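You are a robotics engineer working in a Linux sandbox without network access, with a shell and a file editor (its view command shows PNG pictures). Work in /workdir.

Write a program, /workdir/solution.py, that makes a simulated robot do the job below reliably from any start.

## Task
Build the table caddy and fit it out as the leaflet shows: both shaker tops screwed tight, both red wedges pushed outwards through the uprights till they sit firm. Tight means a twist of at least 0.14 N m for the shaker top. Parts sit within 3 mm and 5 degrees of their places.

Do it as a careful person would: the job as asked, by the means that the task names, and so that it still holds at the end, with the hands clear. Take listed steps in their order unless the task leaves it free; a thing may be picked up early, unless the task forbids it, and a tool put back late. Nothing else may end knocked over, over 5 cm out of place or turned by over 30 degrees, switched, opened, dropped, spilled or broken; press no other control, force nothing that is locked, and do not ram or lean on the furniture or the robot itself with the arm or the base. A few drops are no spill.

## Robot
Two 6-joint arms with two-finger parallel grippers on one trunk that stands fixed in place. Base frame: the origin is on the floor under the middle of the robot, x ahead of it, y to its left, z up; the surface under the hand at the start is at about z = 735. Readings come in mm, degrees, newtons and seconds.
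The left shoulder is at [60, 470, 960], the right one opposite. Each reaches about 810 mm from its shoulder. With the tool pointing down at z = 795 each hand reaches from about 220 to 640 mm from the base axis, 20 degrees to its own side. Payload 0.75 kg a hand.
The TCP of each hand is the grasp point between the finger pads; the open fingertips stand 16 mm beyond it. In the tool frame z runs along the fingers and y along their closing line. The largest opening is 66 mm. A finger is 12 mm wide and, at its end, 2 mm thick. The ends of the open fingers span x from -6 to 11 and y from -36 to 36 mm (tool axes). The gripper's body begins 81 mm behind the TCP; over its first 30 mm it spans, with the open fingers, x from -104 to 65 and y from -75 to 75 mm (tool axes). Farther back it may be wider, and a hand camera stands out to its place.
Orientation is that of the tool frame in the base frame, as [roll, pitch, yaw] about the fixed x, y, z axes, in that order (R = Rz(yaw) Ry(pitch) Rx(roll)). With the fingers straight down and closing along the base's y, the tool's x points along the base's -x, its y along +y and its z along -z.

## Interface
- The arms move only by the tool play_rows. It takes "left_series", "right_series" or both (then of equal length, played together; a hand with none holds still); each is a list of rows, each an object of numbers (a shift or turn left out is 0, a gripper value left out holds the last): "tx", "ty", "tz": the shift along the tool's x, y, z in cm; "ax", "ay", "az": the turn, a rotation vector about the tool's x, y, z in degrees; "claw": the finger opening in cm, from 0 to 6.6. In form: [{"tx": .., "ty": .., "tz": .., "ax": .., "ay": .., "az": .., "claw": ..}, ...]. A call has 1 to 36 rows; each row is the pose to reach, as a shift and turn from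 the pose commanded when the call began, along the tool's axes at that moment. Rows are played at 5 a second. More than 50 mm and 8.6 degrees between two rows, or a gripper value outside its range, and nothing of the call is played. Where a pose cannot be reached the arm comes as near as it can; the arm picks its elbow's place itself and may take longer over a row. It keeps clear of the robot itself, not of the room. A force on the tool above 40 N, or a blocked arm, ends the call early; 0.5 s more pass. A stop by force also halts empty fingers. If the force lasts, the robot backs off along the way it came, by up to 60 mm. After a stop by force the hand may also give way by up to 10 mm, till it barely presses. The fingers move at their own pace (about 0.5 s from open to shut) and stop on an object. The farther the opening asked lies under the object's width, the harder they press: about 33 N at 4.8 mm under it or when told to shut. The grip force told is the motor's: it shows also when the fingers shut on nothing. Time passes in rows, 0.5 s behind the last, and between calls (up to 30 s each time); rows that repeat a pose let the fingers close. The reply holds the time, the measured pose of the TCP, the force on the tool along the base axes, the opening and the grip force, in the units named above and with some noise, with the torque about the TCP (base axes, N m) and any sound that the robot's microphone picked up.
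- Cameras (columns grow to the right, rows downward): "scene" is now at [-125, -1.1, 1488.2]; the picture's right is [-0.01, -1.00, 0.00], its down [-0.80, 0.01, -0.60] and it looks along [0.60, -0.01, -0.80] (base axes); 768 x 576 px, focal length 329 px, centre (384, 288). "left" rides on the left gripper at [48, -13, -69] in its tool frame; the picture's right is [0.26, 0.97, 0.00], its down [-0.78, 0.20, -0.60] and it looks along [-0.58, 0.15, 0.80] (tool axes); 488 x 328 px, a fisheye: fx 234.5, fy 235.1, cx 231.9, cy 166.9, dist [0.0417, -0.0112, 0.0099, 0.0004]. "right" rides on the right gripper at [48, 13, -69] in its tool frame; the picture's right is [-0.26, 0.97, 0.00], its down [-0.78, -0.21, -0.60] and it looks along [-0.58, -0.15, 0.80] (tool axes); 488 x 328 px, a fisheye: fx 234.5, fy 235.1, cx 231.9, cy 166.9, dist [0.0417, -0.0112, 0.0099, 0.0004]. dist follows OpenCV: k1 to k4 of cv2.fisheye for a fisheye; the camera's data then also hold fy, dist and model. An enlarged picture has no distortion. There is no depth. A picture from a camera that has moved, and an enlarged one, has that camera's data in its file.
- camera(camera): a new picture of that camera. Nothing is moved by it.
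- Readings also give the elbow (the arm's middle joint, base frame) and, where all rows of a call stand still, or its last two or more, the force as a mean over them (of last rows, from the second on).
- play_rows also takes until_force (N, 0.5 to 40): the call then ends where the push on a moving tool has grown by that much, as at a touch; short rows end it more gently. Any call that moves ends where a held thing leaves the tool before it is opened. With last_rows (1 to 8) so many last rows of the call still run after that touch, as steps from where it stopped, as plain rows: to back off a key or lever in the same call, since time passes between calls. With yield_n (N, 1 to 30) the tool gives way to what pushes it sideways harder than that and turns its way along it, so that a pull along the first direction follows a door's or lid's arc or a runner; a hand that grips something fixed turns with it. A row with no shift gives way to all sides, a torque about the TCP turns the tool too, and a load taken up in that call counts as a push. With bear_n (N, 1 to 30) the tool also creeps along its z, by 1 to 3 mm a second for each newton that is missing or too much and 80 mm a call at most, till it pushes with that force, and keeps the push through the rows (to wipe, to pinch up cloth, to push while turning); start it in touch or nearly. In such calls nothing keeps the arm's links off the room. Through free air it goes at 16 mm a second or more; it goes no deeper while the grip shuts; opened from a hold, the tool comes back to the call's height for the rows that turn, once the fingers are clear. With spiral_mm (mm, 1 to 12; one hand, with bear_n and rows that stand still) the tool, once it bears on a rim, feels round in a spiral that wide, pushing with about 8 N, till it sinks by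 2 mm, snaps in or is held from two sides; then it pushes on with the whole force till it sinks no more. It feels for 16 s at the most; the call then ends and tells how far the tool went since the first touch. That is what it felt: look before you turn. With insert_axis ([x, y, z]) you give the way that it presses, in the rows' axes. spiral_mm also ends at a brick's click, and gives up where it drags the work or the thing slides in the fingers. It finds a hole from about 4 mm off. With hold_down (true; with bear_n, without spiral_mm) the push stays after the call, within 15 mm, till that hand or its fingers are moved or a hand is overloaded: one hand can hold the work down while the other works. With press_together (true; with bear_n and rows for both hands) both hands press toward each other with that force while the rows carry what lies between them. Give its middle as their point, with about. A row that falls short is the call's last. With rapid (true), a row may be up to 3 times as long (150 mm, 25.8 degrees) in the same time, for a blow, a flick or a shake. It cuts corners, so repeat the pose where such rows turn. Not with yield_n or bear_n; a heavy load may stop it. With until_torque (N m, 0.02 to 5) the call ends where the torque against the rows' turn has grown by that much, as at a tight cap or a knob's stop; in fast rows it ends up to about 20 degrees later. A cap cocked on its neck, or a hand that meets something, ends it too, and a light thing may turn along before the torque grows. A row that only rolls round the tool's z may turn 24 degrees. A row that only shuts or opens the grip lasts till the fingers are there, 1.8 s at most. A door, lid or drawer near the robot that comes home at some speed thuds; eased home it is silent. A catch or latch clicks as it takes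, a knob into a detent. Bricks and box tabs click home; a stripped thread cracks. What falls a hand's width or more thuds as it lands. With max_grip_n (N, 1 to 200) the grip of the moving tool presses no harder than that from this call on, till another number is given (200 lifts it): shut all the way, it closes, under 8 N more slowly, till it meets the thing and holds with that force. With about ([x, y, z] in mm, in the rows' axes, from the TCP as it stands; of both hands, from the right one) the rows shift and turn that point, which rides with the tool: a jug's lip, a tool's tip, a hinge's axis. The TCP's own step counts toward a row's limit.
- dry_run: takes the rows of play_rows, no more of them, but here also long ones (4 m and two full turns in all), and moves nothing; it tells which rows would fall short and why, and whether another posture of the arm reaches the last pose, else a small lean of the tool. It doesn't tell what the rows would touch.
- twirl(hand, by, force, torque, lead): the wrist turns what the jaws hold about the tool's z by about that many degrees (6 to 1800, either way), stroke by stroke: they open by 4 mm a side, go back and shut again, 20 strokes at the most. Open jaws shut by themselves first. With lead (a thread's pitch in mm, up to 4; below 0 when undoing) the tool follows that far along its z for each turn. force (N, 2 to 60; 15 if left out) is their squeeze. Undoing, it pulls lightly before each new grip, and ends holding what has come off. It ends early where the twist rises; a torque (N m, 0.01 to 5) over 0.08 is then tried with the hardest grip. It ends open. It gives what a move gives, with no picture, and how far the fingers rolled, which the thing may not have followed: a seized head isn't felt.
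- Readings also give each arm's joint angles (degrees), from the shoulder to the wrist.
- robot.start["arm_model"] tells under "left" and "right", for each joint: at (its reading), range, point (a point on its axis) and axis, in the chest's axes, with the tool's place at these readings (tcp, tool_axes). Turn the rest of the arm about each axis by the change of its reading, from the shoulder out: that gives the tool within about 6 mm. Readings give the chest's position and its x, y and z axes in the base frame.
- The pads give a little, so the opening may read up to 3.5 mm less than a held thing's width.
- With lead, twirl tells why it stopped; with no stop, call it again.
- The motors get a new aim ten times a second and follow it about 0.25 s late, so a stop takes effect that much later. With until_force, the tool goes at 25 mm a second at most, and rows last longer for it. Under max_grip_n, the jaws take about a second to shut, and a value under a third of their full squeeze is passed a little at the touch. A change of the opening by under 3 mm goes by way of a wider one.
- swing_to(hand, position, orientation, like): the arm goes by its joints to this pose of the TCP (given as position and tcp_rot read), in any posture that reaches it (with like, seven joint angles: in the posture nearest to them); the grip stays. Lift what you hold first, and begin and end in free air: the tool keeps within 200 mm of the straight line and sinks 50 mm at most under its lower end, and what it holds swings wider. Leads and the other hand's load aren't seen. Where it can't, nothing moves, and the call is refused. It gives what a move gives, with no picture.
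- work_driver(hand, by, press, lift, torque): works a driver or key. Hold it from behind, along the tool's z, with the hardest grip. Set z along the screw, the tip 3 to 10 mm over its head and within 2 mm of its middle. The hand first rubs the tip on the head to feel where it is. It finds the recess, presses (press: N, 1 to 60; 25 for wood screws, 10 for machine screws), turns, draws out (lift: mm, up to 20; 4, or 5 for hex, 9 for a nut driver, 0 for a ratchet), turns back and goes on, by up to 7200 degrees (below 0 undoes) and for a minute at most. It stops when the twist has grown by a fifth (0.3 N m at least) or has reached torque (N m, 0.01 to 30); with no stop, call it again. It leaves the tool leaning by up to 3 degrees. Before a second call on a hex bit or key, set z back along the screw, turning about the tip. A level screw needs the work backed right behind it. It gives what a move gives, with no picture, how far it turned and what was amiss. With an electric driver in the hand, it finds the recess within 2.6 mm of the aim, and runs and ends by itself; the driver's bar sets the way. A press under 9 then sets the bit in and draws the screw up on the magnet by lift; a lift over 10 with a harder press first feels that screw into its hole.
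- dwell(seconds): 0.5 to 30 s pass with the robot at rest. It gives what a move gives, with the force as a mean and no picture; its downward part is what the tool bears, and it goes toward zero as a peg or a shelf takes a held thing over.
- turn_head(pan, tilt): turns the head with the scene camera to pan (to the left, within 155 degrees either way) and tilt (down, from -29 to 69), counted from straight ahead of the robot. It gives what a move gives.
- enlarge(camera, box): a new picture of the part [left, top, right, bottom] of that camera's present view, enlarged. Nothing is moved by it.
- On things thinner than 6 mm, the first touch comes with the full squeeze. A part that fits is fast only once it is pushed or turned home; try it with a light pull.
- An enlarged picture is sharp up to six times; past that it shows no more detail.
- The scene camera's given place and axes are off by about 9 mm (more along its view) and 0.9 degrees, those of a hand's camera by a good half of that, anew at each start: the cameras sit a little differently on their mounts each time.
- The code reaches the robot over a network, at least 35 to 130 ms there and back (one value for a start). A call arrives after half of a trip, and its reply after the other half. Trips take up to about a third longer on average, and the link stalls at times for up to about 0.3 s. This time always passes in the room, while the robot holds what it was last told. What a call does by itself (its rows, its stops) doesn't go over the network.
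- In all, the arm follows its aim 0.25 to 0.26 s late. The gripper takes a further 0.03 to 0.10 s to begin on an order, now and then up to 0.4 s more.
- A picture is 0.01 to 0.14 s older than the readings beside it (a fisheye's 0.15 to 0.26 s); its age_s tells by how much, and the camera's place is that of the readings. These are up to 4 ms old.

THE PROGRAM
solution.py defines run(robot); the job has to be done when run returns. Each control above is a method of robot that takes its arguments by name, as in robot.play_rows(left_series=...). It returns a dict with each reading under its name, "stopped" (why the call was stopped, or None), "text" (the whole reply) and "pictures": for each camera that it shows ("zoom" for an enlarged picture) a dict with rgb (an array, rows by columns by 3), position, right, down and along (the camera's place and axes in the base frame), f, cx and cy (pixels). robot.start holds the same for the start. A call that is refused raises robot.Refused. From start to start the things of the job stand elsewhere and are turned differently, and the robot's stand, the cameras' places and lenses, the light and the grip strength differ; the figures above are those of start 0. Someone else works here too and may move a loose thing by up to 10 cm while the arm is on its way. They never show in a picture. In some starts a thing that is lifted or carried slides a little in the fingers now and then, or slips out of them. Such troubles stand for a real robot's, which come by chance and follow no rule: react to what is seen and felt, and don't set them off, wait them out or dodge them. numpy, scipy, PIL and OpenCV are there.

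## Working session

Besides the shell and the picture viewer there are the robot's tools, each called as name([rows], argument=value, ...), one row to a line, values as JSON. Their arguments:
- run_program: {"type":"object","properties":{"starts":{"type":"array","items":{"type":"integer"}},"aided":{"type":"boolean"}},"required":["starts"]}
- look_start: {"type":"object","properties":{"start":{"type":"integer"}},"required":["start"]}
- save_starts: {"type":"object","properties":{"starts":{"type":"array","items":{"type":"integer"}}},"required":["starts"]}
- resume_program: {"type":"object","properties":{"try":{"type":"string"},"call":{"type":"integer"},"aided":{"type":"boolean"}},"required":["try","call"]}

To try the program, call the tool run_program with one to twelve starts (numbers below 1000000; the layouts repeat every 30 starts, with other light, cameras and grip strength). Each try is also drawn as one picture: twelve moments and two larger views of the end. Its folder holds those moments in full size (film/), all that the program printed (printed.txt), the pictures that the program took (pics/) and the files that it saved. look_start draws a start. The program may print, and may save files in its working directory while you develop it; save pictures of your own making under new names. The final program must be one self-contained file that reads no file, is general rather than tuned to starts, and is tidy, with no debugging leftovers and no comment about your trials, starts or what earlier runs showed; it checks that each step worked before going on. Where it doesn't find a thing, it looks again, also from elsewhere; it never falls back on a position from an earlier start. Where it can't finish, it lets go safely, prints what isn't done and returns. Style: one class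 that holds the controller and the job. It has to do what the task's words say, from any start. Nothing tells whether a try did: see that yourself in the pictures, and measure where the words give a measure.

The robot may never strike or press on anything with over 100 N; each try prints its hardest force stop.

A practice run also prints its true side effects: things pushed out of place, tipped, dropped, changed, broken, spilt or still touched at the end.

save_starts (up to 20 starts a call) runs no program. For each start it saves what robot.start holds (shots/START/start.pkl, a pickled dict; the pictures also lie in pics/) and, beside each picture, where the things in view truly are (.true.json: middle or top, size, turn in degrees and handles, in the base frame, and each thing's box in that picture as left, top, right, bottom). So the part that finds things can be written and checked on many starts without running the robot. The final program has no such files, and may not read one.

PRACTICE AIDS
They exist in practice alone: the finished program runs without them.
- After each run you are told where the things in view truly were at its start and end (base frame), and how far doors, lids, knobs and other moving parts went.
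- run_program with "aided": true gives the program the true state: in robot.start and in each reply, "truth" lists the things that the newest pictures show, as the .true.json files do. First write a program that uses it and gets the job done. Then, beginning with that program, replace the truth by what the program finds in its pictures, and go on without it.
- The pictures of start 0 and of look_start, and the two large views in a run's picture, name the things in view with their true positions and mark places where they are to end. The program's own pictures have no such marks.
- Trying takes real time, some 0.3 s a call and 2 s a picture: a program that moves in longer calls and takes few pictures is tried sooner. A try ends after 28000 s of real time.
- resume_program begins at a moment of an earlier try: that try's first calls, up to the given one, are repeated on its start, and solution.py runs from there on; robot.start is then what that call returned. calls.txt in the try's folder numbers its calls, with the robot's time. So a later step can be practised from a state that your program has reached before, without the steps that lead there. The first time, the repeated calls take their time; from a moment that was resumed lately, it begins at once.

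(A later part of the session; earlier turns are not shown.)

```bash
cd /workdir && cat src/f_find.py src/a_geom.py; cat dev/spy.py dev/m0.py dev/lib.py dev/ed.py
```

```text
# ---------------------------------------------------------------- finding parts

def silhouettes(view, camera, bodies):
    """Which pixels the (shape, pose) pairs cover."""
    mask = np.zeros(view.size[::-1], np.uint8)
    for shape, place in bodies:
        for hull in shape.hulls:
            ahead = local(camera, apply(place, hull))
            if (ahead[:, 2] > 8).sum() > 2:
                pixels = np.clip(project(view, ahead[ahead[:, 2] > 8]), -9000, 9000)
                cv2.fillConvexPoly(mask, cv2.convexHull(np.rint(pixels).astype(np.int32)), 1)
    return mask > 0


def likeness(view, kind):
    """For each pixel, from 0 to 1, how well it has the colour of that kind of part; glare bleaches a colour."""
    misses = np.clip(kind.colour[0], view.tint, view.tint + 0.11 * view.glare) - kind.colour[0]
    return 1 / (1 + ((misses / kind.colour[1]) ** 2).sum(2) ** 2)


def colour_share(view, camera, kind, place, blockers):
    """How well the part's visible pixels have its colour."""
    shown = silhouettes(view, camera, [(kind.shape, place)]) & ~silhouettes(view, camera, blockers)
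    return likeness(view, kind)[shown].sum() / (shown.sum() + 1)


def planar(states):
    """Poses from rows of x, y, z and the turn about z."""
    states = np.asarray(states, float)
    poses = np.zeros(states.shape[:-1] + (4, 4)) + np.eye(4)
    poses[..., 0, 0] = poses[..., 1, 1] = np.cos(states[..., 3])
    poses[..., 1, 0] = np.sin(states[..., 3])
    poses[..., 0, 1] = -poses[..., 1, 0]
    poses[..., :3, 3] = states[..., :3]
    return poses


def on_level(view, camera, pixels, z):
    """The points at that height which the pixels of an undistorted picture show."""
    rays = np.c_[(pixels - view.centre) / view.focal, np.ones(len(pixels))] @ camera[:3, :3].T
    return camera[:3, 3] + rays * ((z - camera[2, 3]) / np.minimum(rays[:, 2:], -1e-3))


def outlines_round(shape, rest, across, above, random, sides=16):
    """A sample of the visible edges (points, and points further along) from each side."""
    samples = []
    for angle in np.arange(sides) * 2 * np.pi / sides:
        points, directions, weights = outline(shape, local(rest, [across * np.cos(angle), across * np.sin(angle), above]))
        chosen = random.choice(len(points), 120, p=weights ** 3 / (weights ** 3).sum())
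        samples.append(apply(rest, np.vstack([points[chosen], points[chosen] + directions[chosen]])))
    return np.array(samples)


def propose(view, camera, kind, rest, known, level, allowed):
    """(score, pose) pairs at which a part lying so explains a patch of its colour and its edges."""
    random, radius = np.random.default_rng(0), kind.shape.radius
    like, middle, eye = likeness(view, kind), apply(rest, kind.shape.centre), camera[:3, 3]
    patches = cv2.erode(((like > 0.55) & ~known).astype(np.uint8), np.ones((3, 3)))
    seeds = on_level(view, camera, np.argwhere(patches)[:, ::-1], level + middle[2])
    seeds = seeds[allowed(seeds)]
    seeds = seeds[np.unique(np.rint(seeds[:, :2] * 5 / radius) @ [1, 1e4], return_index=True)[1]]
    if not len(seeds):
        return []
    body = apply(rest, random.choice(kind.beads[:, :3], 60)) - middle
    half = np.abs(body).max(0)
    body = middle + np.vstack([body * (1 - np.minimum(2 / half, 0.5)), body * (1.08 + 5 / half)])
    inside, outside = np.where(known, 0.5, like), np.where(known, 0.6, like)
    sight = np.median(eye - seeds, axis=0)
    edges = outlines_round(kind.shape, rest, norm(sight[:2]), sight[2], random)

    def scores(states, blur=None):
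        poses = inverse(camera) @ planar(states)
        pixels = project(view, carried(poses, body))
        shown = in_picture(view, pixels, 0)
        u, v = np.moveaxis(np.clip(np.rint(pixels), 0, view.size - 1).astype(int), -1, 0)
        score = (np.where(shown, inside[v, u], 0.4)[:, :60].mean(1)
                 - 0.6 * np.where(shown, outside[v, u], 0.6)[:, 60:].mean(1))
        if blur:
            bearing = np.arctan2(eye[1] - states[:, 1], eye[0] - states[:, 0]) - states[:, 3]
            seen = edges[np.rint(bearing / (2 * np.pi) * len(edges)).astype(int) % len(edges)]
            pixels, further = np.split(project(view, seen @ poses[:, :3, :3].swapaxes(1, 2) + poses[:, None, :3, 3]), 2, 1)
            scale = max(1.5, blur * view.focal[0] / norm(sight))
            score = 0.6 * score + edge_nearness(view, pixels, (further - pixels)[..., ::-1] * [1, -1], scale).mean(1)
        return score

    states = np.c_[random.choice(seeds[:, :2], 2500), np.full(2500, level), random.uniform(-np.pi, np.pi, 2500)]
    score = scores(states)
    states = states[np.argsort(-score)[:min(500, 1 + (score > 0.15).sum())]]
    score = scores(states, 0.08 * radius)
    for stage, size in enumerate(0.22 * 0.68 ** np.arange(9)):
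        states = states[np.argsort(-score)[:50 - 4 * stage]]
        steps = random.standard_normal((len(states), 14, 4)) * size * [radius, radius, 0, 1.5]
        steps[:, 0] = 0
        tried = states[:, None] + steps
        score = scores(tried.reshape(-1, 4), 0.35 * size * radius).reshape(len(states), -1)
        states, score = tried[np.arange(len(states)), score.argmax(1)], score.max(1)
    found = []
    for k in np.argsort(-score):
        place = planar(states[k]) @ rest
        if score[k] > 0.45 and not any(alike(kind, place, other, 0.3 * radius, 15) for _, other in found):
            found.append((score[k], place))
    return found


def nearest_turn(kind, place, like):
    """Of the poses in which the part looks the same, the one turned most like the given one."""
    twins = place @ kind.turns
    return twins[np.einsum("nij,ij->n", twins[:, :3, :3], like[:3, :3]).argmax()]


def misfit(kind, first, second):
    """Distance of the centres and angle in degrees between two poses of a part."""
    distance = norm(apply(first, kind.shape.centre) - apply(second, kind.shape.centre))
    if kind.symmetry > 4:
        return distance, lean(inverse(first) @ second)
    return distance, gap(nearest_turn(kind, first, second), second)[1]


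def alike(kind, first, second, mm, degrees):
    distance, angle = misfit(kind, first, second)
    return distance < mm and angle < degrees


"""Builds the table caddy of the leaflet and fits it out.

Parts are found and followed by fitting their edges to enlarged pictures. The
same fits calibrate the cameras and the arms while the job goes on. Lengths are
in mm, poses are 4 x 4 matrices in a frame in which the table top is level.
"""
import heapq
import itertools
from collections import Counter
from contextlib import suppress
from functools import partial
from types import SimpleNamespace as Record

import cv2
import numpy as np
from scipy.spatial import ConvexHull
from scipy.spatial.distance import cdist
from scipy.spatial.transform import Rotation

TABLE = 735.0
X, Y, Z = np.eye(3)
POST, SQUARE_PITCH, SQUARE_ROW, ROUND_PITCH, ROUND_ROW = 108, 46, 57, 66, -56


# ---------------------------------------------------------------- poses

def norm(v):
    return np.linalg.norm(v, axis=-1)


def unit(v):
    v = np.asarray(v, float)
    return v / (norm(v)[..., None] + 1e-12)


def rotation(vector):
    return cv2.Rodrigues(np.asarray(vector, float))[0]


def rotation_vector(matrix):
    return Rotation.from_matrix(matrix[..., :3, :3]).as_rotvec()


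def pose(matrix=np.eye(3), place=(0, 0, 0)):
    result = np.eye(4)
    result[:3, :3] = matrix[:3, :3]
    result[:3, 3] = place
    return result


def shift(*vector):
    return pose(place=np.ravel(vector))


def turn(axis, degrees):
    return pose(rotation(np.asarray(axis) * np.radians(degrees)))


def inverse(p):
    return pose(p[:3, :3].T, -p[:3, :3].T @ p[:3, 3])


def apply(p, points):
    return np.asarray(points) @ p[:3, :3].T + p[:3, 3]


def local(p, points):
    return (np.asarray(points) - p[:3, 3]) @ p[:3, :3]


def skew(v):
    return np.array([[0, -v[2], v[1]], [v[2], 0, -v[0]], [-v[1], v[0], 0]])


def twisted(p, twist, pivot=None):
    """The pose shifted by twist[:3] and turned by twist[3:] about the pivot."""
    pivot = p[:3, 3] if pivot is None else pivot
    spin = rotation(twist[3:])
    return pose(spin @ p[:3, :3], pivot + spin @ (p[:3, 3] - pivot) + twist[:3])


def twist_between(start, end):
    return np.r_[end[:3, 3] - start[:3, 3], rotation_vector(end[:3, :3] @ start[:3, :3].T)]


def gap(start, end):
    """Distance and angle in degrees between two poses."""
    twist = twist_between(start, end)
    return norm(twist[:3]), np.degrees(norm(twist[3:]))


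def heading(p):
    return np.degrees(np.arctan2(p[1, 0], p[0, 0]))


def laid_flat(p, z):
    return shift(*p[:2, 3], z) @ turn(Z, heading(p))


def lean(p):
    return np.degrees(np.arccos(np.clip(p[2, 2], -1, 1)))



# ================================================================ development harness
import time, pickle, traceback, os, io, sys
def _refs(): return {**{k:v for k,v in globals().items() if k.isupper() and isinstance(v,Record)},**{'S%d'%i:v for i,v in enumerate(STEPS)},**{k+'.shape':v.shape for k,v in globals().items() if k.isupper() and isinstance(v,Record) and hasattr(v,'shape')}}
def freeze(s):
    ids={id(v):k for k,v in _refs().items()}; f=io.BytesIO()
    class P(pickle.Pickler):
        def persistent_id(p,o): return ids.get(id(o))
    d={k:v for k,v in vars(s).items() if k not in ('robot','troubles','reply','servo','states','t0','events')}
    d['lenses']={k:Record(focal=v.focal,centre=v.centre,bend=v.bend,size=v.size) for k,v in s.lenses.items()}
    P(f).dump(d); return f.getvalue()
def thaw(s,b):
    R=_refs()
    class U(pickle.Unpickler):
        def persistent_load(u,k): return R[k]
    vars(s).update(U(io.BytesIO(b)).load())
    for h,a in s.arms.items(): vars(a).update({**vars(new_arm(h)),**vars(a)})
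    for t in s.things+s.missing: vars(t).update({**vars(new_thing(None)),**vars(t)})
np.set_printoptions(precision=2,suppress=True,linewidth=200)
KN={'caddy base':BASE,'pierced plate':PLATE,'handle bar':BAR,'dark upright':UPRIGHT,'lacquered holder':HOLDER,'red wedge':WEDGE,'spice shaker':SHAKER,'shaker top':TOP,'toothpick pot':POT}
ALLK={k.name:k for k in [*KN.values(),RACK,BENCH]}
U6=np.array([1,1,1,57.3,57.3,57.3])
class Counted:
    def __init__(s,r): s.r=r; s.n=0; s.start=r.start; s.Refused=r.Refused; s.truth=None; s.t=0; s.wall=0
    def __getattr__(s,k):
        def f(**a):
            s.n+=1; t0=time.time(); r=getattr(s.r,k)(**a); s.wall+=time.time()-t0; s.t=r.get('t',s.t)
            if r.get('truth'): s.truth=r['truth']
            if r.get('stopped') or 'sound' in r['text'] or 'out of reach' in r['text']: s.spy.event(k,r['stopped'],'|',' '.join(l for l in r['text'].split('\n') if not l.startswith(('left_','right_','chest','head','t:')))[:400])
            return r
        return f
class Spy(Caddy):
    verbose=False
    def __init__(s,robot):
        super().__init__(Counted(robot)); s.t0=time.time(); s.servo=[]; os.makedirs('dbg',exist_ok=True); s.states={}; s.events=[]; s.robot.spy=s
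    def log(s,*a): print('[%d %.0fs]'%(s.robot.n,s.robot.t),*a)
    def save(s): s.states[s.robot.n]=freeze(s)
    def restore(s,b):
        thaw(s,b)
        s.note(s.robot.dwell(seconds=0.5))
    def note(s,r):
        if 'left_position' in r: super().note(r)
    def measure(s,views,doubts,arm=None,wide=True):
        t0=time.time(); r=super().measure(views,doubts,arm,wide)
        s.log('measure',[v.camera[0] for v in views],'m%.2f n%d s%.1f %.1fs'%(r.match,r.count,r.surprise,time.time()-t0),'tool %s'%(twist_between(r.tool.start,r.tool.pose)*U6).round(1) if arm else '',
              *['| %s m%.2f n%d %s'%(e.thing.kind.name,e.match,e.count,(twist_between(e.thing.pose,e.pose)*U6).round(1)) for e,(_,d) in zip(r.things,doubts) if d.shape[1] and e.count])
        ims=[]
        for v in views:
            im=v.rgb[:,:,::-1].copy()
            for g in r.sightings:
                if g.view is v and g.count:
                    for p,f in zip(project(v,local(g.camera.pose,apply(g.body.pose,g.points))),g.found): cv2.circle(im,(int(p[0]*16),int(p[1]*16)),12,(0,255,0) if f>0.5 else (255,0,255),-1,cv2.LINE_AA,4)
            ims.append(np.pad(im,((0,576-len(im)),(0,0),(0,0))))
        cv2.imwrite('dbg/%04d.jpg'%s.robot.n,np.hstack(ims),[1,85])
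        return r
    def detect(s,t,*a,**k):
        r=super().detect(t,*a,**k); s.log('detect',t.kind.name,r and (centre_of(t).round(1),round(heading(t.pose),1),round(lean(t.pose)))); return r
    def lose(s,t): s.event('LOST',t.kind.name); super().lose(t)
    def event(s,*a): s.log('!!',*a); s.events.append('%d %s'%(s.robot.n,' '.join(map(str,a))[:70]))
    def set_opening(s,arm,o):
        super().set_opening(arm,o)
        if o<46 and o!=14: s.log('  grip',o,'w',arm.width,'F',s.reply[arm.hand+'_grasp_force'])
    def recover(s):
        s.event(sys.exc_info()[1],[f.name for f in traceback.extract_tb(sys.exc_info()[2]) if f.name!='f'][2:]); s.truths(); super().recover()
    def enrol(s,t,st):
        r=super().enrol(t,st); s.log('enrol',st.name,r,np.round(misfit(t.kind,t.pose,s.base.pose@st.seat),1)); s.truths(t.kind.name.split()[-1]); return r
    def top_height(s,*a):
        h=super().top_height(*a); s.log('height %.1f'%h); s.truths('shaker'); return h
    def drive(s,arm,path,opening=None,free=True,forces=(0,0,0),**o):
        q0=arm.joints; p0=arm.bias.copy(); super().drive(arm,path,opening,free,forces,**o)
        e=twist_between(s.tool(arm,path[-1]),s.tool(arm))*U6
        s.servo.append(dict(n=s.robot.n,h=arm.hand,q0=q0,path=path,q=arm.joints,push=p0,way=arm.way.copy(),free=free,load=arm.load and arm.load.kind.name,F=s.reply[arm.hand+'_ft_force'],T=s.reply[arm.hand+'_ft_torque']))
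        if s.verbose or not free and len(path)!=2: s.log('  drive',arm.hand[0],len(path),'' if free else 'contact','err',e.round(1),'dq',np.degrees(arm.joints-path[-1]),'F',s.reply[arm.hand+'_ft_force'],'T',s.reply[arm.hand+'_ft_torque'],*(['oT',s.reply[s.other(arm).hand+'_ft_torque'][2]] if len(path)==1 else []),'w',arm.width)
    def truths(s,only=''):
        T=s.robot.camera(camera='scene').get('truth') or []
        for t in T:
            if t['name']=='caddy base': s.tb=shift(*t['centre'][:2],t['foot_top_z'][0])@turn(Z,t['yaw']-180*(np.sin(np.radians(t['yaw']))>0))
        s.T=T
        if T and hasattr(s,'tb'): s.log('TRUTH base',s.tb[:3,3],round(heading(s.tb)),*['| %s %s z%s y%d t%s'%(t['name'].split()[-1],local(s.tb,t['centre'])[:2].round(1),t['foot_top_z'][0]-735,(t['yaw']-heading(s.tb)+180)%360-180,t['tilt']) for t in T if t['name']!='caddy base' and only in t['name'] and norm(local(s.tb,t['centre'])[:2])<140])
        if s.base.pose is not None: s.log('SEEN',*['| %s %s t%.1f'%(t.kind.name.split()[-1],local(s.base.pose,t.pose[:3,3]).round(1),lean(t.pose)) for t in s.things if t.seat is not None and only in t.kind.name])
    def verdict(s):
        s.truths(); out=[]
        for st in STEPS if s.T else []:
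            want=s.tb@st.seat@shift(0,0,-5.7*(st.kind is TOP)); E=[]
            for t in s.T:
                if KN.get(t['name']) is st.kind:
                    p=shift(*t['centre'][:2],t['foot_top_z'][0])@turn(Z,t['yaw']); E.append((norm(p[:3,3]-want[:3,3]),max(misfit(st.kind,p,want)[1],t['tilt']),local(want,p[:3,3])[0]))
            e=min(E,default=(-1,-1,0)); out.append(st.kind.name.split()[-1][:2]+('%.1f'%e[0] if st.kind is not WEDGE else '%+.1f(%.1f)'%(e[2],e[0]))+('/%.0f'%e[1] if e[1]>1.5 else ''))
        return ' '.join(out)
    def finish(s):
        v=s.verdict(); s.log('wall %.0f robot %.0f'%(time.time()-s.t0,s.robot.wall)); pickle.dump(dict(servo=s.servo,states=s.states),open('log.pkl','wb'))
        print('\n'*3+' '*2500); print('EVENTS',' ; '.join(s.events[:8])); print('END',next(s.duties(),['ok'])[0],v,'wall %.0f'%(time.time()-s.t0))
def traced(name):
    g=getattr(Spy,name)
    def f(s,*a,**k):
        s.save()
        s.log('>>',name,*[getattr(x,'hand',None) or getattr(x,'name',None) or x.kind.name for x in a if isinstance(x,Record) and (hasattr(x,'hand') or hasattr(x,'name') or hasattr(x,'kind'))])
        return g(s,*a,**k)
    setattr(Spy,name,f)
for _n in 'survey calibrate place_base pick set_aside set_down drag install fit_in release recover screw run_down tighten drive_wedge inspect find rub'.split(): traced(_n)
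def run(robot):
    s=Spy(robot)
    try:
        if 'STATE' in globals(): s.restore(STATE)
        main(s)
    except Exception: print(traceback.format_exc())
    s.save(); s.finish()
def main(s): s.work()
import glob,pickle,sys,time
_src=''.join(open(_f).read() for _f in sorted(glob.glob('/workdir/src/[a-y]_*.py'))); open('/tmp/all.py','w').write(_src)
exec(compile(_src,'/tmp/all.py','exec'))
np.set_printoptions(precision=2,suppress=True,linewidth=170)
def draw(sightings,view=None,scale=1,crop=None):
    view=view or sightings[0].view
    im=cv2.resize(view.rgb[:,:,::-1],None,fx=scale,fy=scale,interpolation=cv2.INTER_CUBIC).copy()
    allp=[]
    for s in sightings:
        if s.view is not view or len(s.points)<=5: continue
        px=(project(view,local(s.camera.pose,apply(s.body.pose,s.points)))+0.5)*scale-0.5
        allp.append(px)
        fo=getattr(s,'found',None)
        if fo is None or len(fo)!=len(px): fo=np.ones(len(px))
        for p,f in zip(px,fo):
            cv2.circle(im,(int(p[0]*16),int(p[1]*16)),12,(0,255,0) if f>0.5 else (255,0,255),-1,cv2.LINE_AA,4)
    if crop and allp:
        a=np.vstack(allp); lo=np.maximum(a.min(0)-crop,0).astype(int); hi=(a.max(0)+crop).astype(int)
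        im=im[lo[1]:hi[1],lo[0]:hi[0]]
    return im
def grid(ims,cols,name='/workdir/pics/m.png'):
    H=max(i.shape[0] for i in ims); W=max(i.shape[1] for i in ims); o=[]
    for i in ims:
        c=np.zeros((H,W,3),np.uint8); c[:i.shape[0],:i.shape[1]]=i; o.append(c)
    while len(o)%cols: o.append(o[0]*0)
    cv2.imwrite(name,np.vstack([np.hstack(o[r:r+cols]) for r in range(0,len(o),cols)]))
def tpose(t): return shift(t['centre'][0],t['centre'][1],t['foot_top_z'][0])@turn(Z,t['yaw'])
def fitdims(groups,makers,params,free,iters=4,sig=3.0,blurs=(1.2,0.8,0.7)):
    """groups: lists of sightings with .key ; makers[key](params)->shape. Gauss-Newton on dims with poses eliminated."""
    from scipy.spatial import cKDTree
    state=[]
    for g in groups:
        fr,n=link_frames(g)
        z=np.zeros(n)
        for f in fr:
            if f.doubt.shape[1] and f.carrier is None:
                D=f.pose@inverse(f.start); tw=np.r_[apply(D,f.pivot)-f.pivot,rotation_vector(D)]
                z[f.columns]=np.linalg.lstsq(f.doubt,tw,rcond=None)[0]
        state.append(z)
    p0=dict(params)
    for it in range(iters):
        sh={k:m(params) for k,m in makers.items()}
        dsh=[{k:m({**params,n:params[n]+1e-3}) for k,m in makers.items()} for n in free]
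        H=np.eye(len(free))/sig**2; b=np.array([p0[n]-params[n] for n in free])/sig**2; ms=[]; Ks=[]
        for gi,g in enumerate(groups):
            fr,n=link_frames(g); set_frames(fr,state[gi])
            for s in g:
                if getattr(s,'key',None) in sh: s.shape=sh[s.key]
                choose_edges(s)
            g=[s for s in g if len(s.points)>5]
            z,_=refine(g,fr,state[gi],blurs); state[gi]=z
            refine(g,fr,z,blurs[-1:]); set_frames(fr,z)
            A=np.zeros((n+len(free),)*2); A[:n,:n]=np.eye(n); c=np.r_[-z,np.zeros(len(free))]
            for s in g:
                px,nr,sl=linearise(s); rows=np.einsum('ni,nij->nj',nr,sl); J=np.zeros((len(px),len(free)))
                if getattr(s,'key',None) in sh:
                    eye=local(s.body.pose,s.camera.pose[:3,3])
                    def pts(x): return outline(Record(**{**vars(x),'pieces':[]}),eye)[0]
                    P=pts(s.shape); idx=cKDTree(P).query(s.points)[1]
                    for j,d in enumerate(dsh):
                        Q=pts(d[s.key])
                        if len(Q)!=len(P) or np.abs(Q-P).max()==0: continue
                        J[:,j]=((project(s.view,local(s.camera.pose,apply(s.body.pose,Q[idx])))-px)*nr).sum(1)*1e3
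                R=np.c_[rows,J]; w=s.weights*s.found
                A+=(R.T*w)@R; c+=R.T@(w*s.misses); ms.append(s.match)
            K=np.linalg.solve(A[:n,:n],A[:n,n:]) if n else np.zeros((0,len(free)))
            H+=A[n:,n:]-A[n:,:n]@K; b+=c[n:]-K.T@c[:n]; Ks.append(K)
        d=np.linalg.solve(H,b)
        for nme,x in zip(free,d): params[nme]+=x
        for gi,K in enumerate(Ks): state[gi]=state[gi]-K@d; set_frames(link_frames(groups[gi])[0],state[gi])
    sd=np.sqrt(np.diag(np.linalg.inv(H)))
    print('match %.2f'%np.mean(ms),' '.join('%s=%.2f(%.2f)'%(n,params[n],s) for n,s in zip(free,sd)))
def scatter(series,w=260,h=220):
    im=np.full((h,w,3),255,np.uint8); a=np.vstack([np.c_[x,y] for x,y in series]); lo=a.min(0)-1e-6; hi=a.max(0)+1e-6
    f=lambda x,y:(int(8+(x-lo[0])/(hi[0]-lo[0])*(w-16)),int(h-16-(y-lo[1])/(hi[1]-lo[1])*(h-30)))
    cv2.line(im,f(0,lo[1]),f(0,hi[1]),(200,)*3); cv2.line(im,f(lo[0],0),f(hi[0],0),(200,)*3); cv2.rectangle(im,(0,0),(w-1,h-1),(0,0,0))
    for k,(x,y) in enumerate(series):
        for p in zip(x,y): cv2.circle(im,f(*p),2,[(255,0,0),(0,160,0),(0,0,255),(200,0,200),(0,160,220),(0,0,0)][k%6],-1)
    cv2.putText(im,'x %.2f..%.2f y %.2f..%.2f'%(lo[0],hi[0],lo[1],hi[1]),(4,h-3),0,.4,(0,0,0))
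    return im
import json
KN={'caddy base':BASE,'pierced plate':PLATE,'handle bar':BAR,'dark upright':UPRIGHT,'lacquered holder':HOLDER,'red wedge':WEDGE,'spice shaker':SHAKER,'shaker top':TOP,'toothpick pot':POT}
def layout(n):
    import re
    blk=open('/workdir/tab.txt').read().split('== ')[1:]
    b=[x for x in blk if int(x.split()[0])==n][0]; out=[]
    for l in b.split('\n')[1:]:
        m=re.match(r'\s+([a-z ]+?)\s+(\[.*?\]) (\[.*?\]) (\S+) (\S+) (\[.*?\])',l)
        if m and m[1] in KN: c=eval(m[2]); out.append(new_thing(KN[m[1]],shift(c[0],c[1],eval(m[6])[0])@turn(Z,float(m[4]))))
    return out
def stage(c,n):
    c.things=layout(n); p=c.all_of(PLATE)[0].pose
    rack=new_thing(RACK,shift(p[0,3]+55,p[1,3]-550,TABLE)@turn(Z,-90)); c.things.append(rack)
    c.table.pose=rack.pose@turn(Z,90)@shift(40,250,0); c.fixtures+=[(BACK_OF_TABLE,c.table.pose),(BATTENS,p)]
    for a in c.arms.values():
        a.joints=c.solve(a,shift(300,700*SIDE[a.hand],1080)@DOWN); s=SIDE[a.hand]
        a.mount=camera_pose(dict(right=[0.26*s,.97,0],down=[-.78,.2*s,-.6],along=[-.58,.15*s,.8],position=[48,-13*s,-69]))
    c.scene=camera_pose(dict(right=[0,-1,0],down=[-.743,0,-.669],along=[.669,0,-.743],position=[-121,0,1494]))
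    c.base,=c.all_of(BASE); c.missing=[]; c.surveyed=True
    for a in c.arms.values(): a.fixes=[0]*7
    return c
_spy=open('/workdir/dev/spy.py').read(); exec(_spy[:_spy.index("np.set_printoptions")])
class Off(Caddy):
    def __init__(s): super().__init__(Record(Refused=KeyboardInterrupt,start=None))
    def note(s,r): pass
def state(run,n,s=None):
    s=s or Off(); S=pickle.load(open(f'/workdir/runs/{run}/log.pkl','rb'))['states']; thaw(s,S[max(k for k in S if k<=n)]); return s
def sub(p,*pairs):
    p='/workdir/src/'+p+'.py' if '/' not in p else p
    s=open(p).read()
    for a,b in pairs:
        assert a in s,(p,a); s=s.replace(a,b)
    open(p,'w').write(s)
def cut(p,a,b,new):
    p='/workdir/src/'+p+'.py' if '/' not in p else p
    s=open(p).read(); i=s.index(a); j=s.index(b,i+1) if b else len(s); open(p,'w').write(s[:i]+new+s[j:])
```

```bash
cd /workdir && cp -r src dev/src_v4 && cat src/d_arm.py | sed -n 95,204p; cat dev/fake.py
```

```text
        for joints, seen, weight in fixes:
            tool, slope = calibrated(hand, unknowns, joints)
            miss = twist_between(tool, seen)
            weight = weight / (1 + min(stage, 1) * miss @ weight @ miss / 12)
            precision, pull = precision + slope.T @ weight @ slope, pull + slope.T @ weight @ miss
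        covariance = np.linalg.inv(precision)
        unknowns = unknowns + covariance @ pull
    return unknowns, covariance


# ---------------------------------------------------------------- collisions

def bead_line(start, end, radius, count):
    return np.c_[np.linspace(start, end, count), np.full(count, radius)]


def finger_beads():
    """Spheres (x, y, z, radius) that cover the finger on the tool's +y side."""
    rows = []
    for z in (14, 10, 5, -1, -8, -17, -28, -41, -55, -68):
        radius = np.clip(0.6 + 0.185 * (15.4 - z), 1.8, 12.5)
        low = np.interp(z, [-50, 15], [-25, -1.6]) + 0.8 * radius
        high = np.interp(z, [-48, -35, 15], [33, 18, 9]) - 0.8 * radius
        y = 0.105 * (16 - max(z, -55)) + radius - 0.5
        rows.append(bead_line((low, y, z), (high, y, z), radius, 3))
    return np.vstack(rows)


FINGERS = {side: finger_shape(side) for side in (-1, 1)}
FINGER_BEADS = finger_beads()
HAND = {hand: block_shape([(-26, 28), (-77, 77), (-102, -68)], [(-26, 24), (-33, 33), (-220, -100)],
                          [(-113, -24), (-23, 23), (-144, -93)], [(26, 67), (-1 * side, -29 * side), (-92, -72)])
        for hand, side in SIDE.items()}
HAND_BEADS = {hand: np.vstack([*[bead_line((x, -57, -86), (x, 57, -86), 18, 7) for x in (-11, 13)],
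                               list(itertools.product((-16, 18), (-67, 67), (-93, -78), [11])),
                               bead_line((0, 0, -122), (0, 0, -195), 42, 3),
                               *[bead_line((-95, y, -112), (-74, y, -124), 24, 2) for y in (-9, 9)],
                               [(-50, 0, -127, 24), (54, -14.5 * side, -77, 18), (36, -9 * side, -88, 12)]])
              for hand, side in SIDE.items()}
HAND_CAMERA = np.array([[48.0, 0, -69, 0]])
FOREARM_SHAPE = block_shape([(-26, 26), (-52, 52), (-110, 22)], [(-42, 42), (-46, 46), (-330, -110)])
FOREARM_BEADS = np.vstack([*[bead_line((0, y, -85), (0, y, -15), 36, 3) for y in (-26, 26)],
                           bead_line((0, 0, -290), (0, 0, -130), 52, 4)])
UPPER_ARM_SHAPE = block_shape([(-28, 75), (-55, 55), (0, 325)])
JAWS = block_shape([(-26, 34), (-60, 60), (-70, 16)])
TRUNK = block_shape([(-300, 178), (-640, 640), (0, 850)])


def surface_points(shape, step=22.0):
    points = []
    for *box, rounding in shape.solids:
        half = np.array(box[3:])
        grid = np.array(list(itertools.product(*[np.linspace(-h, h, int(2 * h / step) + 2) for h in half])))
        grid = grid[np.isclose(np.abs(grid), half).any(1)]
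        if rounding:
            grid[:, :2] *= np.minimum(rounding / (norm(grid[:, :2]) + 1e-9), 1)[:, None]
        points.append(grid + box[:3])
    return np.vstack(points)


def carried(poses, beads):
    """The beads as each of the poses places them."""
    centres = beads[:, :3] @ np.swapaxes(poses[:, :3, :3], 1, 2) + poses[:, None, :3, 3]
    return np.concatenate([centres, np.broadcast_to(beads[:, 3:], centres.shape[:2] + beads[0, 3:].shape)], 2)


def gripper_beads(hand, tools, width):
    """Beads of both fingers and of the gripper's body, for each tool pose and opening."""
    slide = np.reshape(width, (-1, 1, 1)) / 2 * tools[:, None, :, 1]
    fingers = [carried(tools, FINGER_BEADS * [1, side, 1, 1]) + side * slide for side in FINGERS]
    return np.concatenate(fingers, 1), carried(tools, HAND_BEADS[hand])


def solid_distance(solids, points):
    x, y, z = np.abs(points.T[:, None] - solids.T[:3, :, None]) - solids.T[3:6, :, None]
    rounding = solids[:, 6:]

    def corner(a, b):
        return np.sqrt(np.maximum(a, 0) ** 2 + np.maximum(b, 0) ** 2) + np.minimum(np.maximum(a, b), 0)

    return corner(corner(x + rounding, y + rounding) - rounding, z).min(0)


def clearance(beads, obstacles, limit=40.0):
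    """The distance of each bead from the (shape, pose) pairs, up to the limit."""
    flat = np.ascontiguousarray(beads.reshape(-1, 4).T)
    free = np.full(flat.shape[1], float(limit))
    reach = flat[3] + limit
    for shape, place in obstacles:
        along = place[:3, :3].T @ flat[:3]
        along -= (place[:3, 3] @ place[:3, :3] + shape.centre)[:, None]
        near = np.flatnonzero((np.abs(along) - shape.half[:, None]).max(0) < reach)
        if len(near):
            distances = solid_distance(shape.solids, along[:, near].T + shape.centre) - flat[3, near]
            free[near] = np.minimum(free[near], distances)
    return free.reshape(beads.shape[:-1])


def hides(beads, point, eye):
    """For each set of beads, whether it comes between the eye and the place round that point."""
    return (norm(np.cross(beads[..., :3] - point, unit(eye - point))) - beads[..., 3]).min(1) < 10


def trunk_room(hand, joints):
    """How much nearer to its trunk the robot, going by its own readings, would let the arm come."""
    chain = links(hand, joints)
    beads = np.concatenate([carried(chain[-1], HAND_BEADS[hand]), carried(chain[3], FOREARM_BEADS)], 1)
    return clearance(beads, [(TRUNK, np.eye(4))], 60).min(1) + 5


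exec(open('/workdir/dev/lib.py').read())
import traceback
class Fake(Off):
    reply={h+k:v for h in SIDE for k,v in (('_ft_torque',[0,0,0]),('_grasp_force',2))}
    def drive(s,arm,path,opening=None,free=True,forces=0):
        if opening is not None: arm.width=opening
        s.rows+=len(path); arm.joints=path[-1]
        if arm.load is not None: arm.load.pose=s.tool(arm)@arm.grip
    def set_opening(s,arm,o): arm.width=o if o else arm.plan.width
    def sight(s,*a,**k): return True
    def review(s): pass
    def sight_load(s,*a,**k): return True
    def take_hold(s,t,plan):
        s.out.append('%s%s%d'%(plan.arm.hand[0].upper(),t.kind.name.split()[-1][:2],round((180-lean(plan.hold))/10))); super().take_hold(t,plan)
    def set_aside(s,*a): s.out.append('*'); super().set_aside(*a)
    def choose_station(s):
        t=time.time(); way=super().choose_station(); way is None or s.out.append('(%d,%d,%d %.0fs)'%(way[-1][0,3],way[-1][1,3],heading(way[-1]),time.time()-t)); return way
    def tighten(s,*a): super().tighten(*a); return True
    def regrip(s,arm,path): arm.joints=path[0]
    def drive_wedge(s,st): super().drive_wedge(st); s.occupant(st).fast=True
    def route(s,*a):
        r=super().route(*a)
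        if r is None: s.out.append('!')
        return r
    def release(s,arm):
        t=arm.load; super().release(arm)
        if t and t.kind not in (BASE,WEDGE): t.pose=shift(0,0,2)@t.pose
    def recover(s):
        e=sys.exc_info()[1]; raise ValueError('%r %s'%(e,[f.name for f in traceback.extract_tb(e.__traceback__)][1:]))
import builtins
for n in eval(sys.argv[1]):
    c=stage(Fake(),n); c.rows=0; c.out=[]; t0=time.time(); print=lambda *a:0
    try: c.work()
    except ValueError as e: c.out.append('\n   FAIL %s'%e)
    builtins.print(n,' '.join(c.out).replace('* ','*').replace('0/','' ),c.rows,'%.0fs'%(time.time()-t0),flush=True)
```

```bash
cd /workdir && ls runs | tr '\n' ' '; echo; ls dev; cat show.sh; for r in runs/02[5-8]_*; do echo $r $(wc -l < $r/printed.txt); done; ls runs/032_start3; tail -c 1500 runs/032_start3/printed.txt | tr -s ' '
```

```text
002_start1 004_start1 005_start4 006_start4 007_start4 008_start10 008_start2 008_start9 009_start9 010_start9 011_start0 011_start14 011_start18 011_start2 011_start27 011_start7 012_start0 012_start7 013_start7 014_start0 014_start7 014_start9 015_start7 016_start7 017_start7 018_start7 019_start7 020_start7 021_start7 022_start0 023_start0 024_start0 025_start0 026_start4 027_start0 028_start0 029_start1 029_start15 029_start18 029_start2 029_start3 029_start9 030_start2 030_start9 031_start11 031_start14 031_start2 031_start20 031_start22 031_start24 031_start3 031_start4 031_start5 031_start7 031_start8 031_start9 032_start10 032_start12 032_start13 032_start17 032_start2 032_start20 032_start3 032_start4 032_start5 032_start6 032_start7 032_start8 
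cams.pkl
e2.py
e3.py
e4.py
e5.py
ed.py
fake.py
feas.py
kin.pkl
kin.py
lib.py
m0.py
m1.py
m10.py
m2.py
m3.py
m4.py
m5.py
m6.py
m7.py
m8.py
m9.py
spy.py
src_v1
src_v2
src_v3
src_v4
stats.py
t1.py
t10.py
t11.py
t12.py
t13.py
t14.py
t15.py
t16.py
t17.py
t18.py
t19.py
t2.py
t20.py
t21.py
t22.py
t23.py
t24.py
t3.py
t30.py
t31.py
t32.py
t33.py
t4.py
t5.py
t6.py
t7.py
t8.py
t9.py
tints.py
two.py
#!/bin/bash
# show.sh run from to [width]
awk -v a=$2 -v b=$3 '/^\[[0-9]+ /{n=substr($1,2)+0} n>=a&&n<=b' runs/$1/printed.txt | grep -v '^ *$' | sed 's/dq \[[^]]*\]//; s/-0\. /0 /g; s/\. / /g; s/\[ */[/g; s/ *\]/]/g; s/ [0-9.]*s tool/ T/; s/ [0-9]*s\]/]/'"; s/', '//g; s/'//g" | tr -s ' ' | cut -c1-${4:-170}
runs/025_start0 100
runs/026_start4 3
runs/027_start0 27
runs/028_start0 20
calls.txt
dbg
film
film.png
log.pkl
pics
printed.txt
solution.py
 
EVENTS 
END ok up0.3 up0.7 pl1.0 ho0.7 ho1.0 po1.3 sh1.4 sh1.6 to1.5 to1.6 ba0.0 we+1.9(2.2)/2 we+2.7(2.8) wall 1656
```

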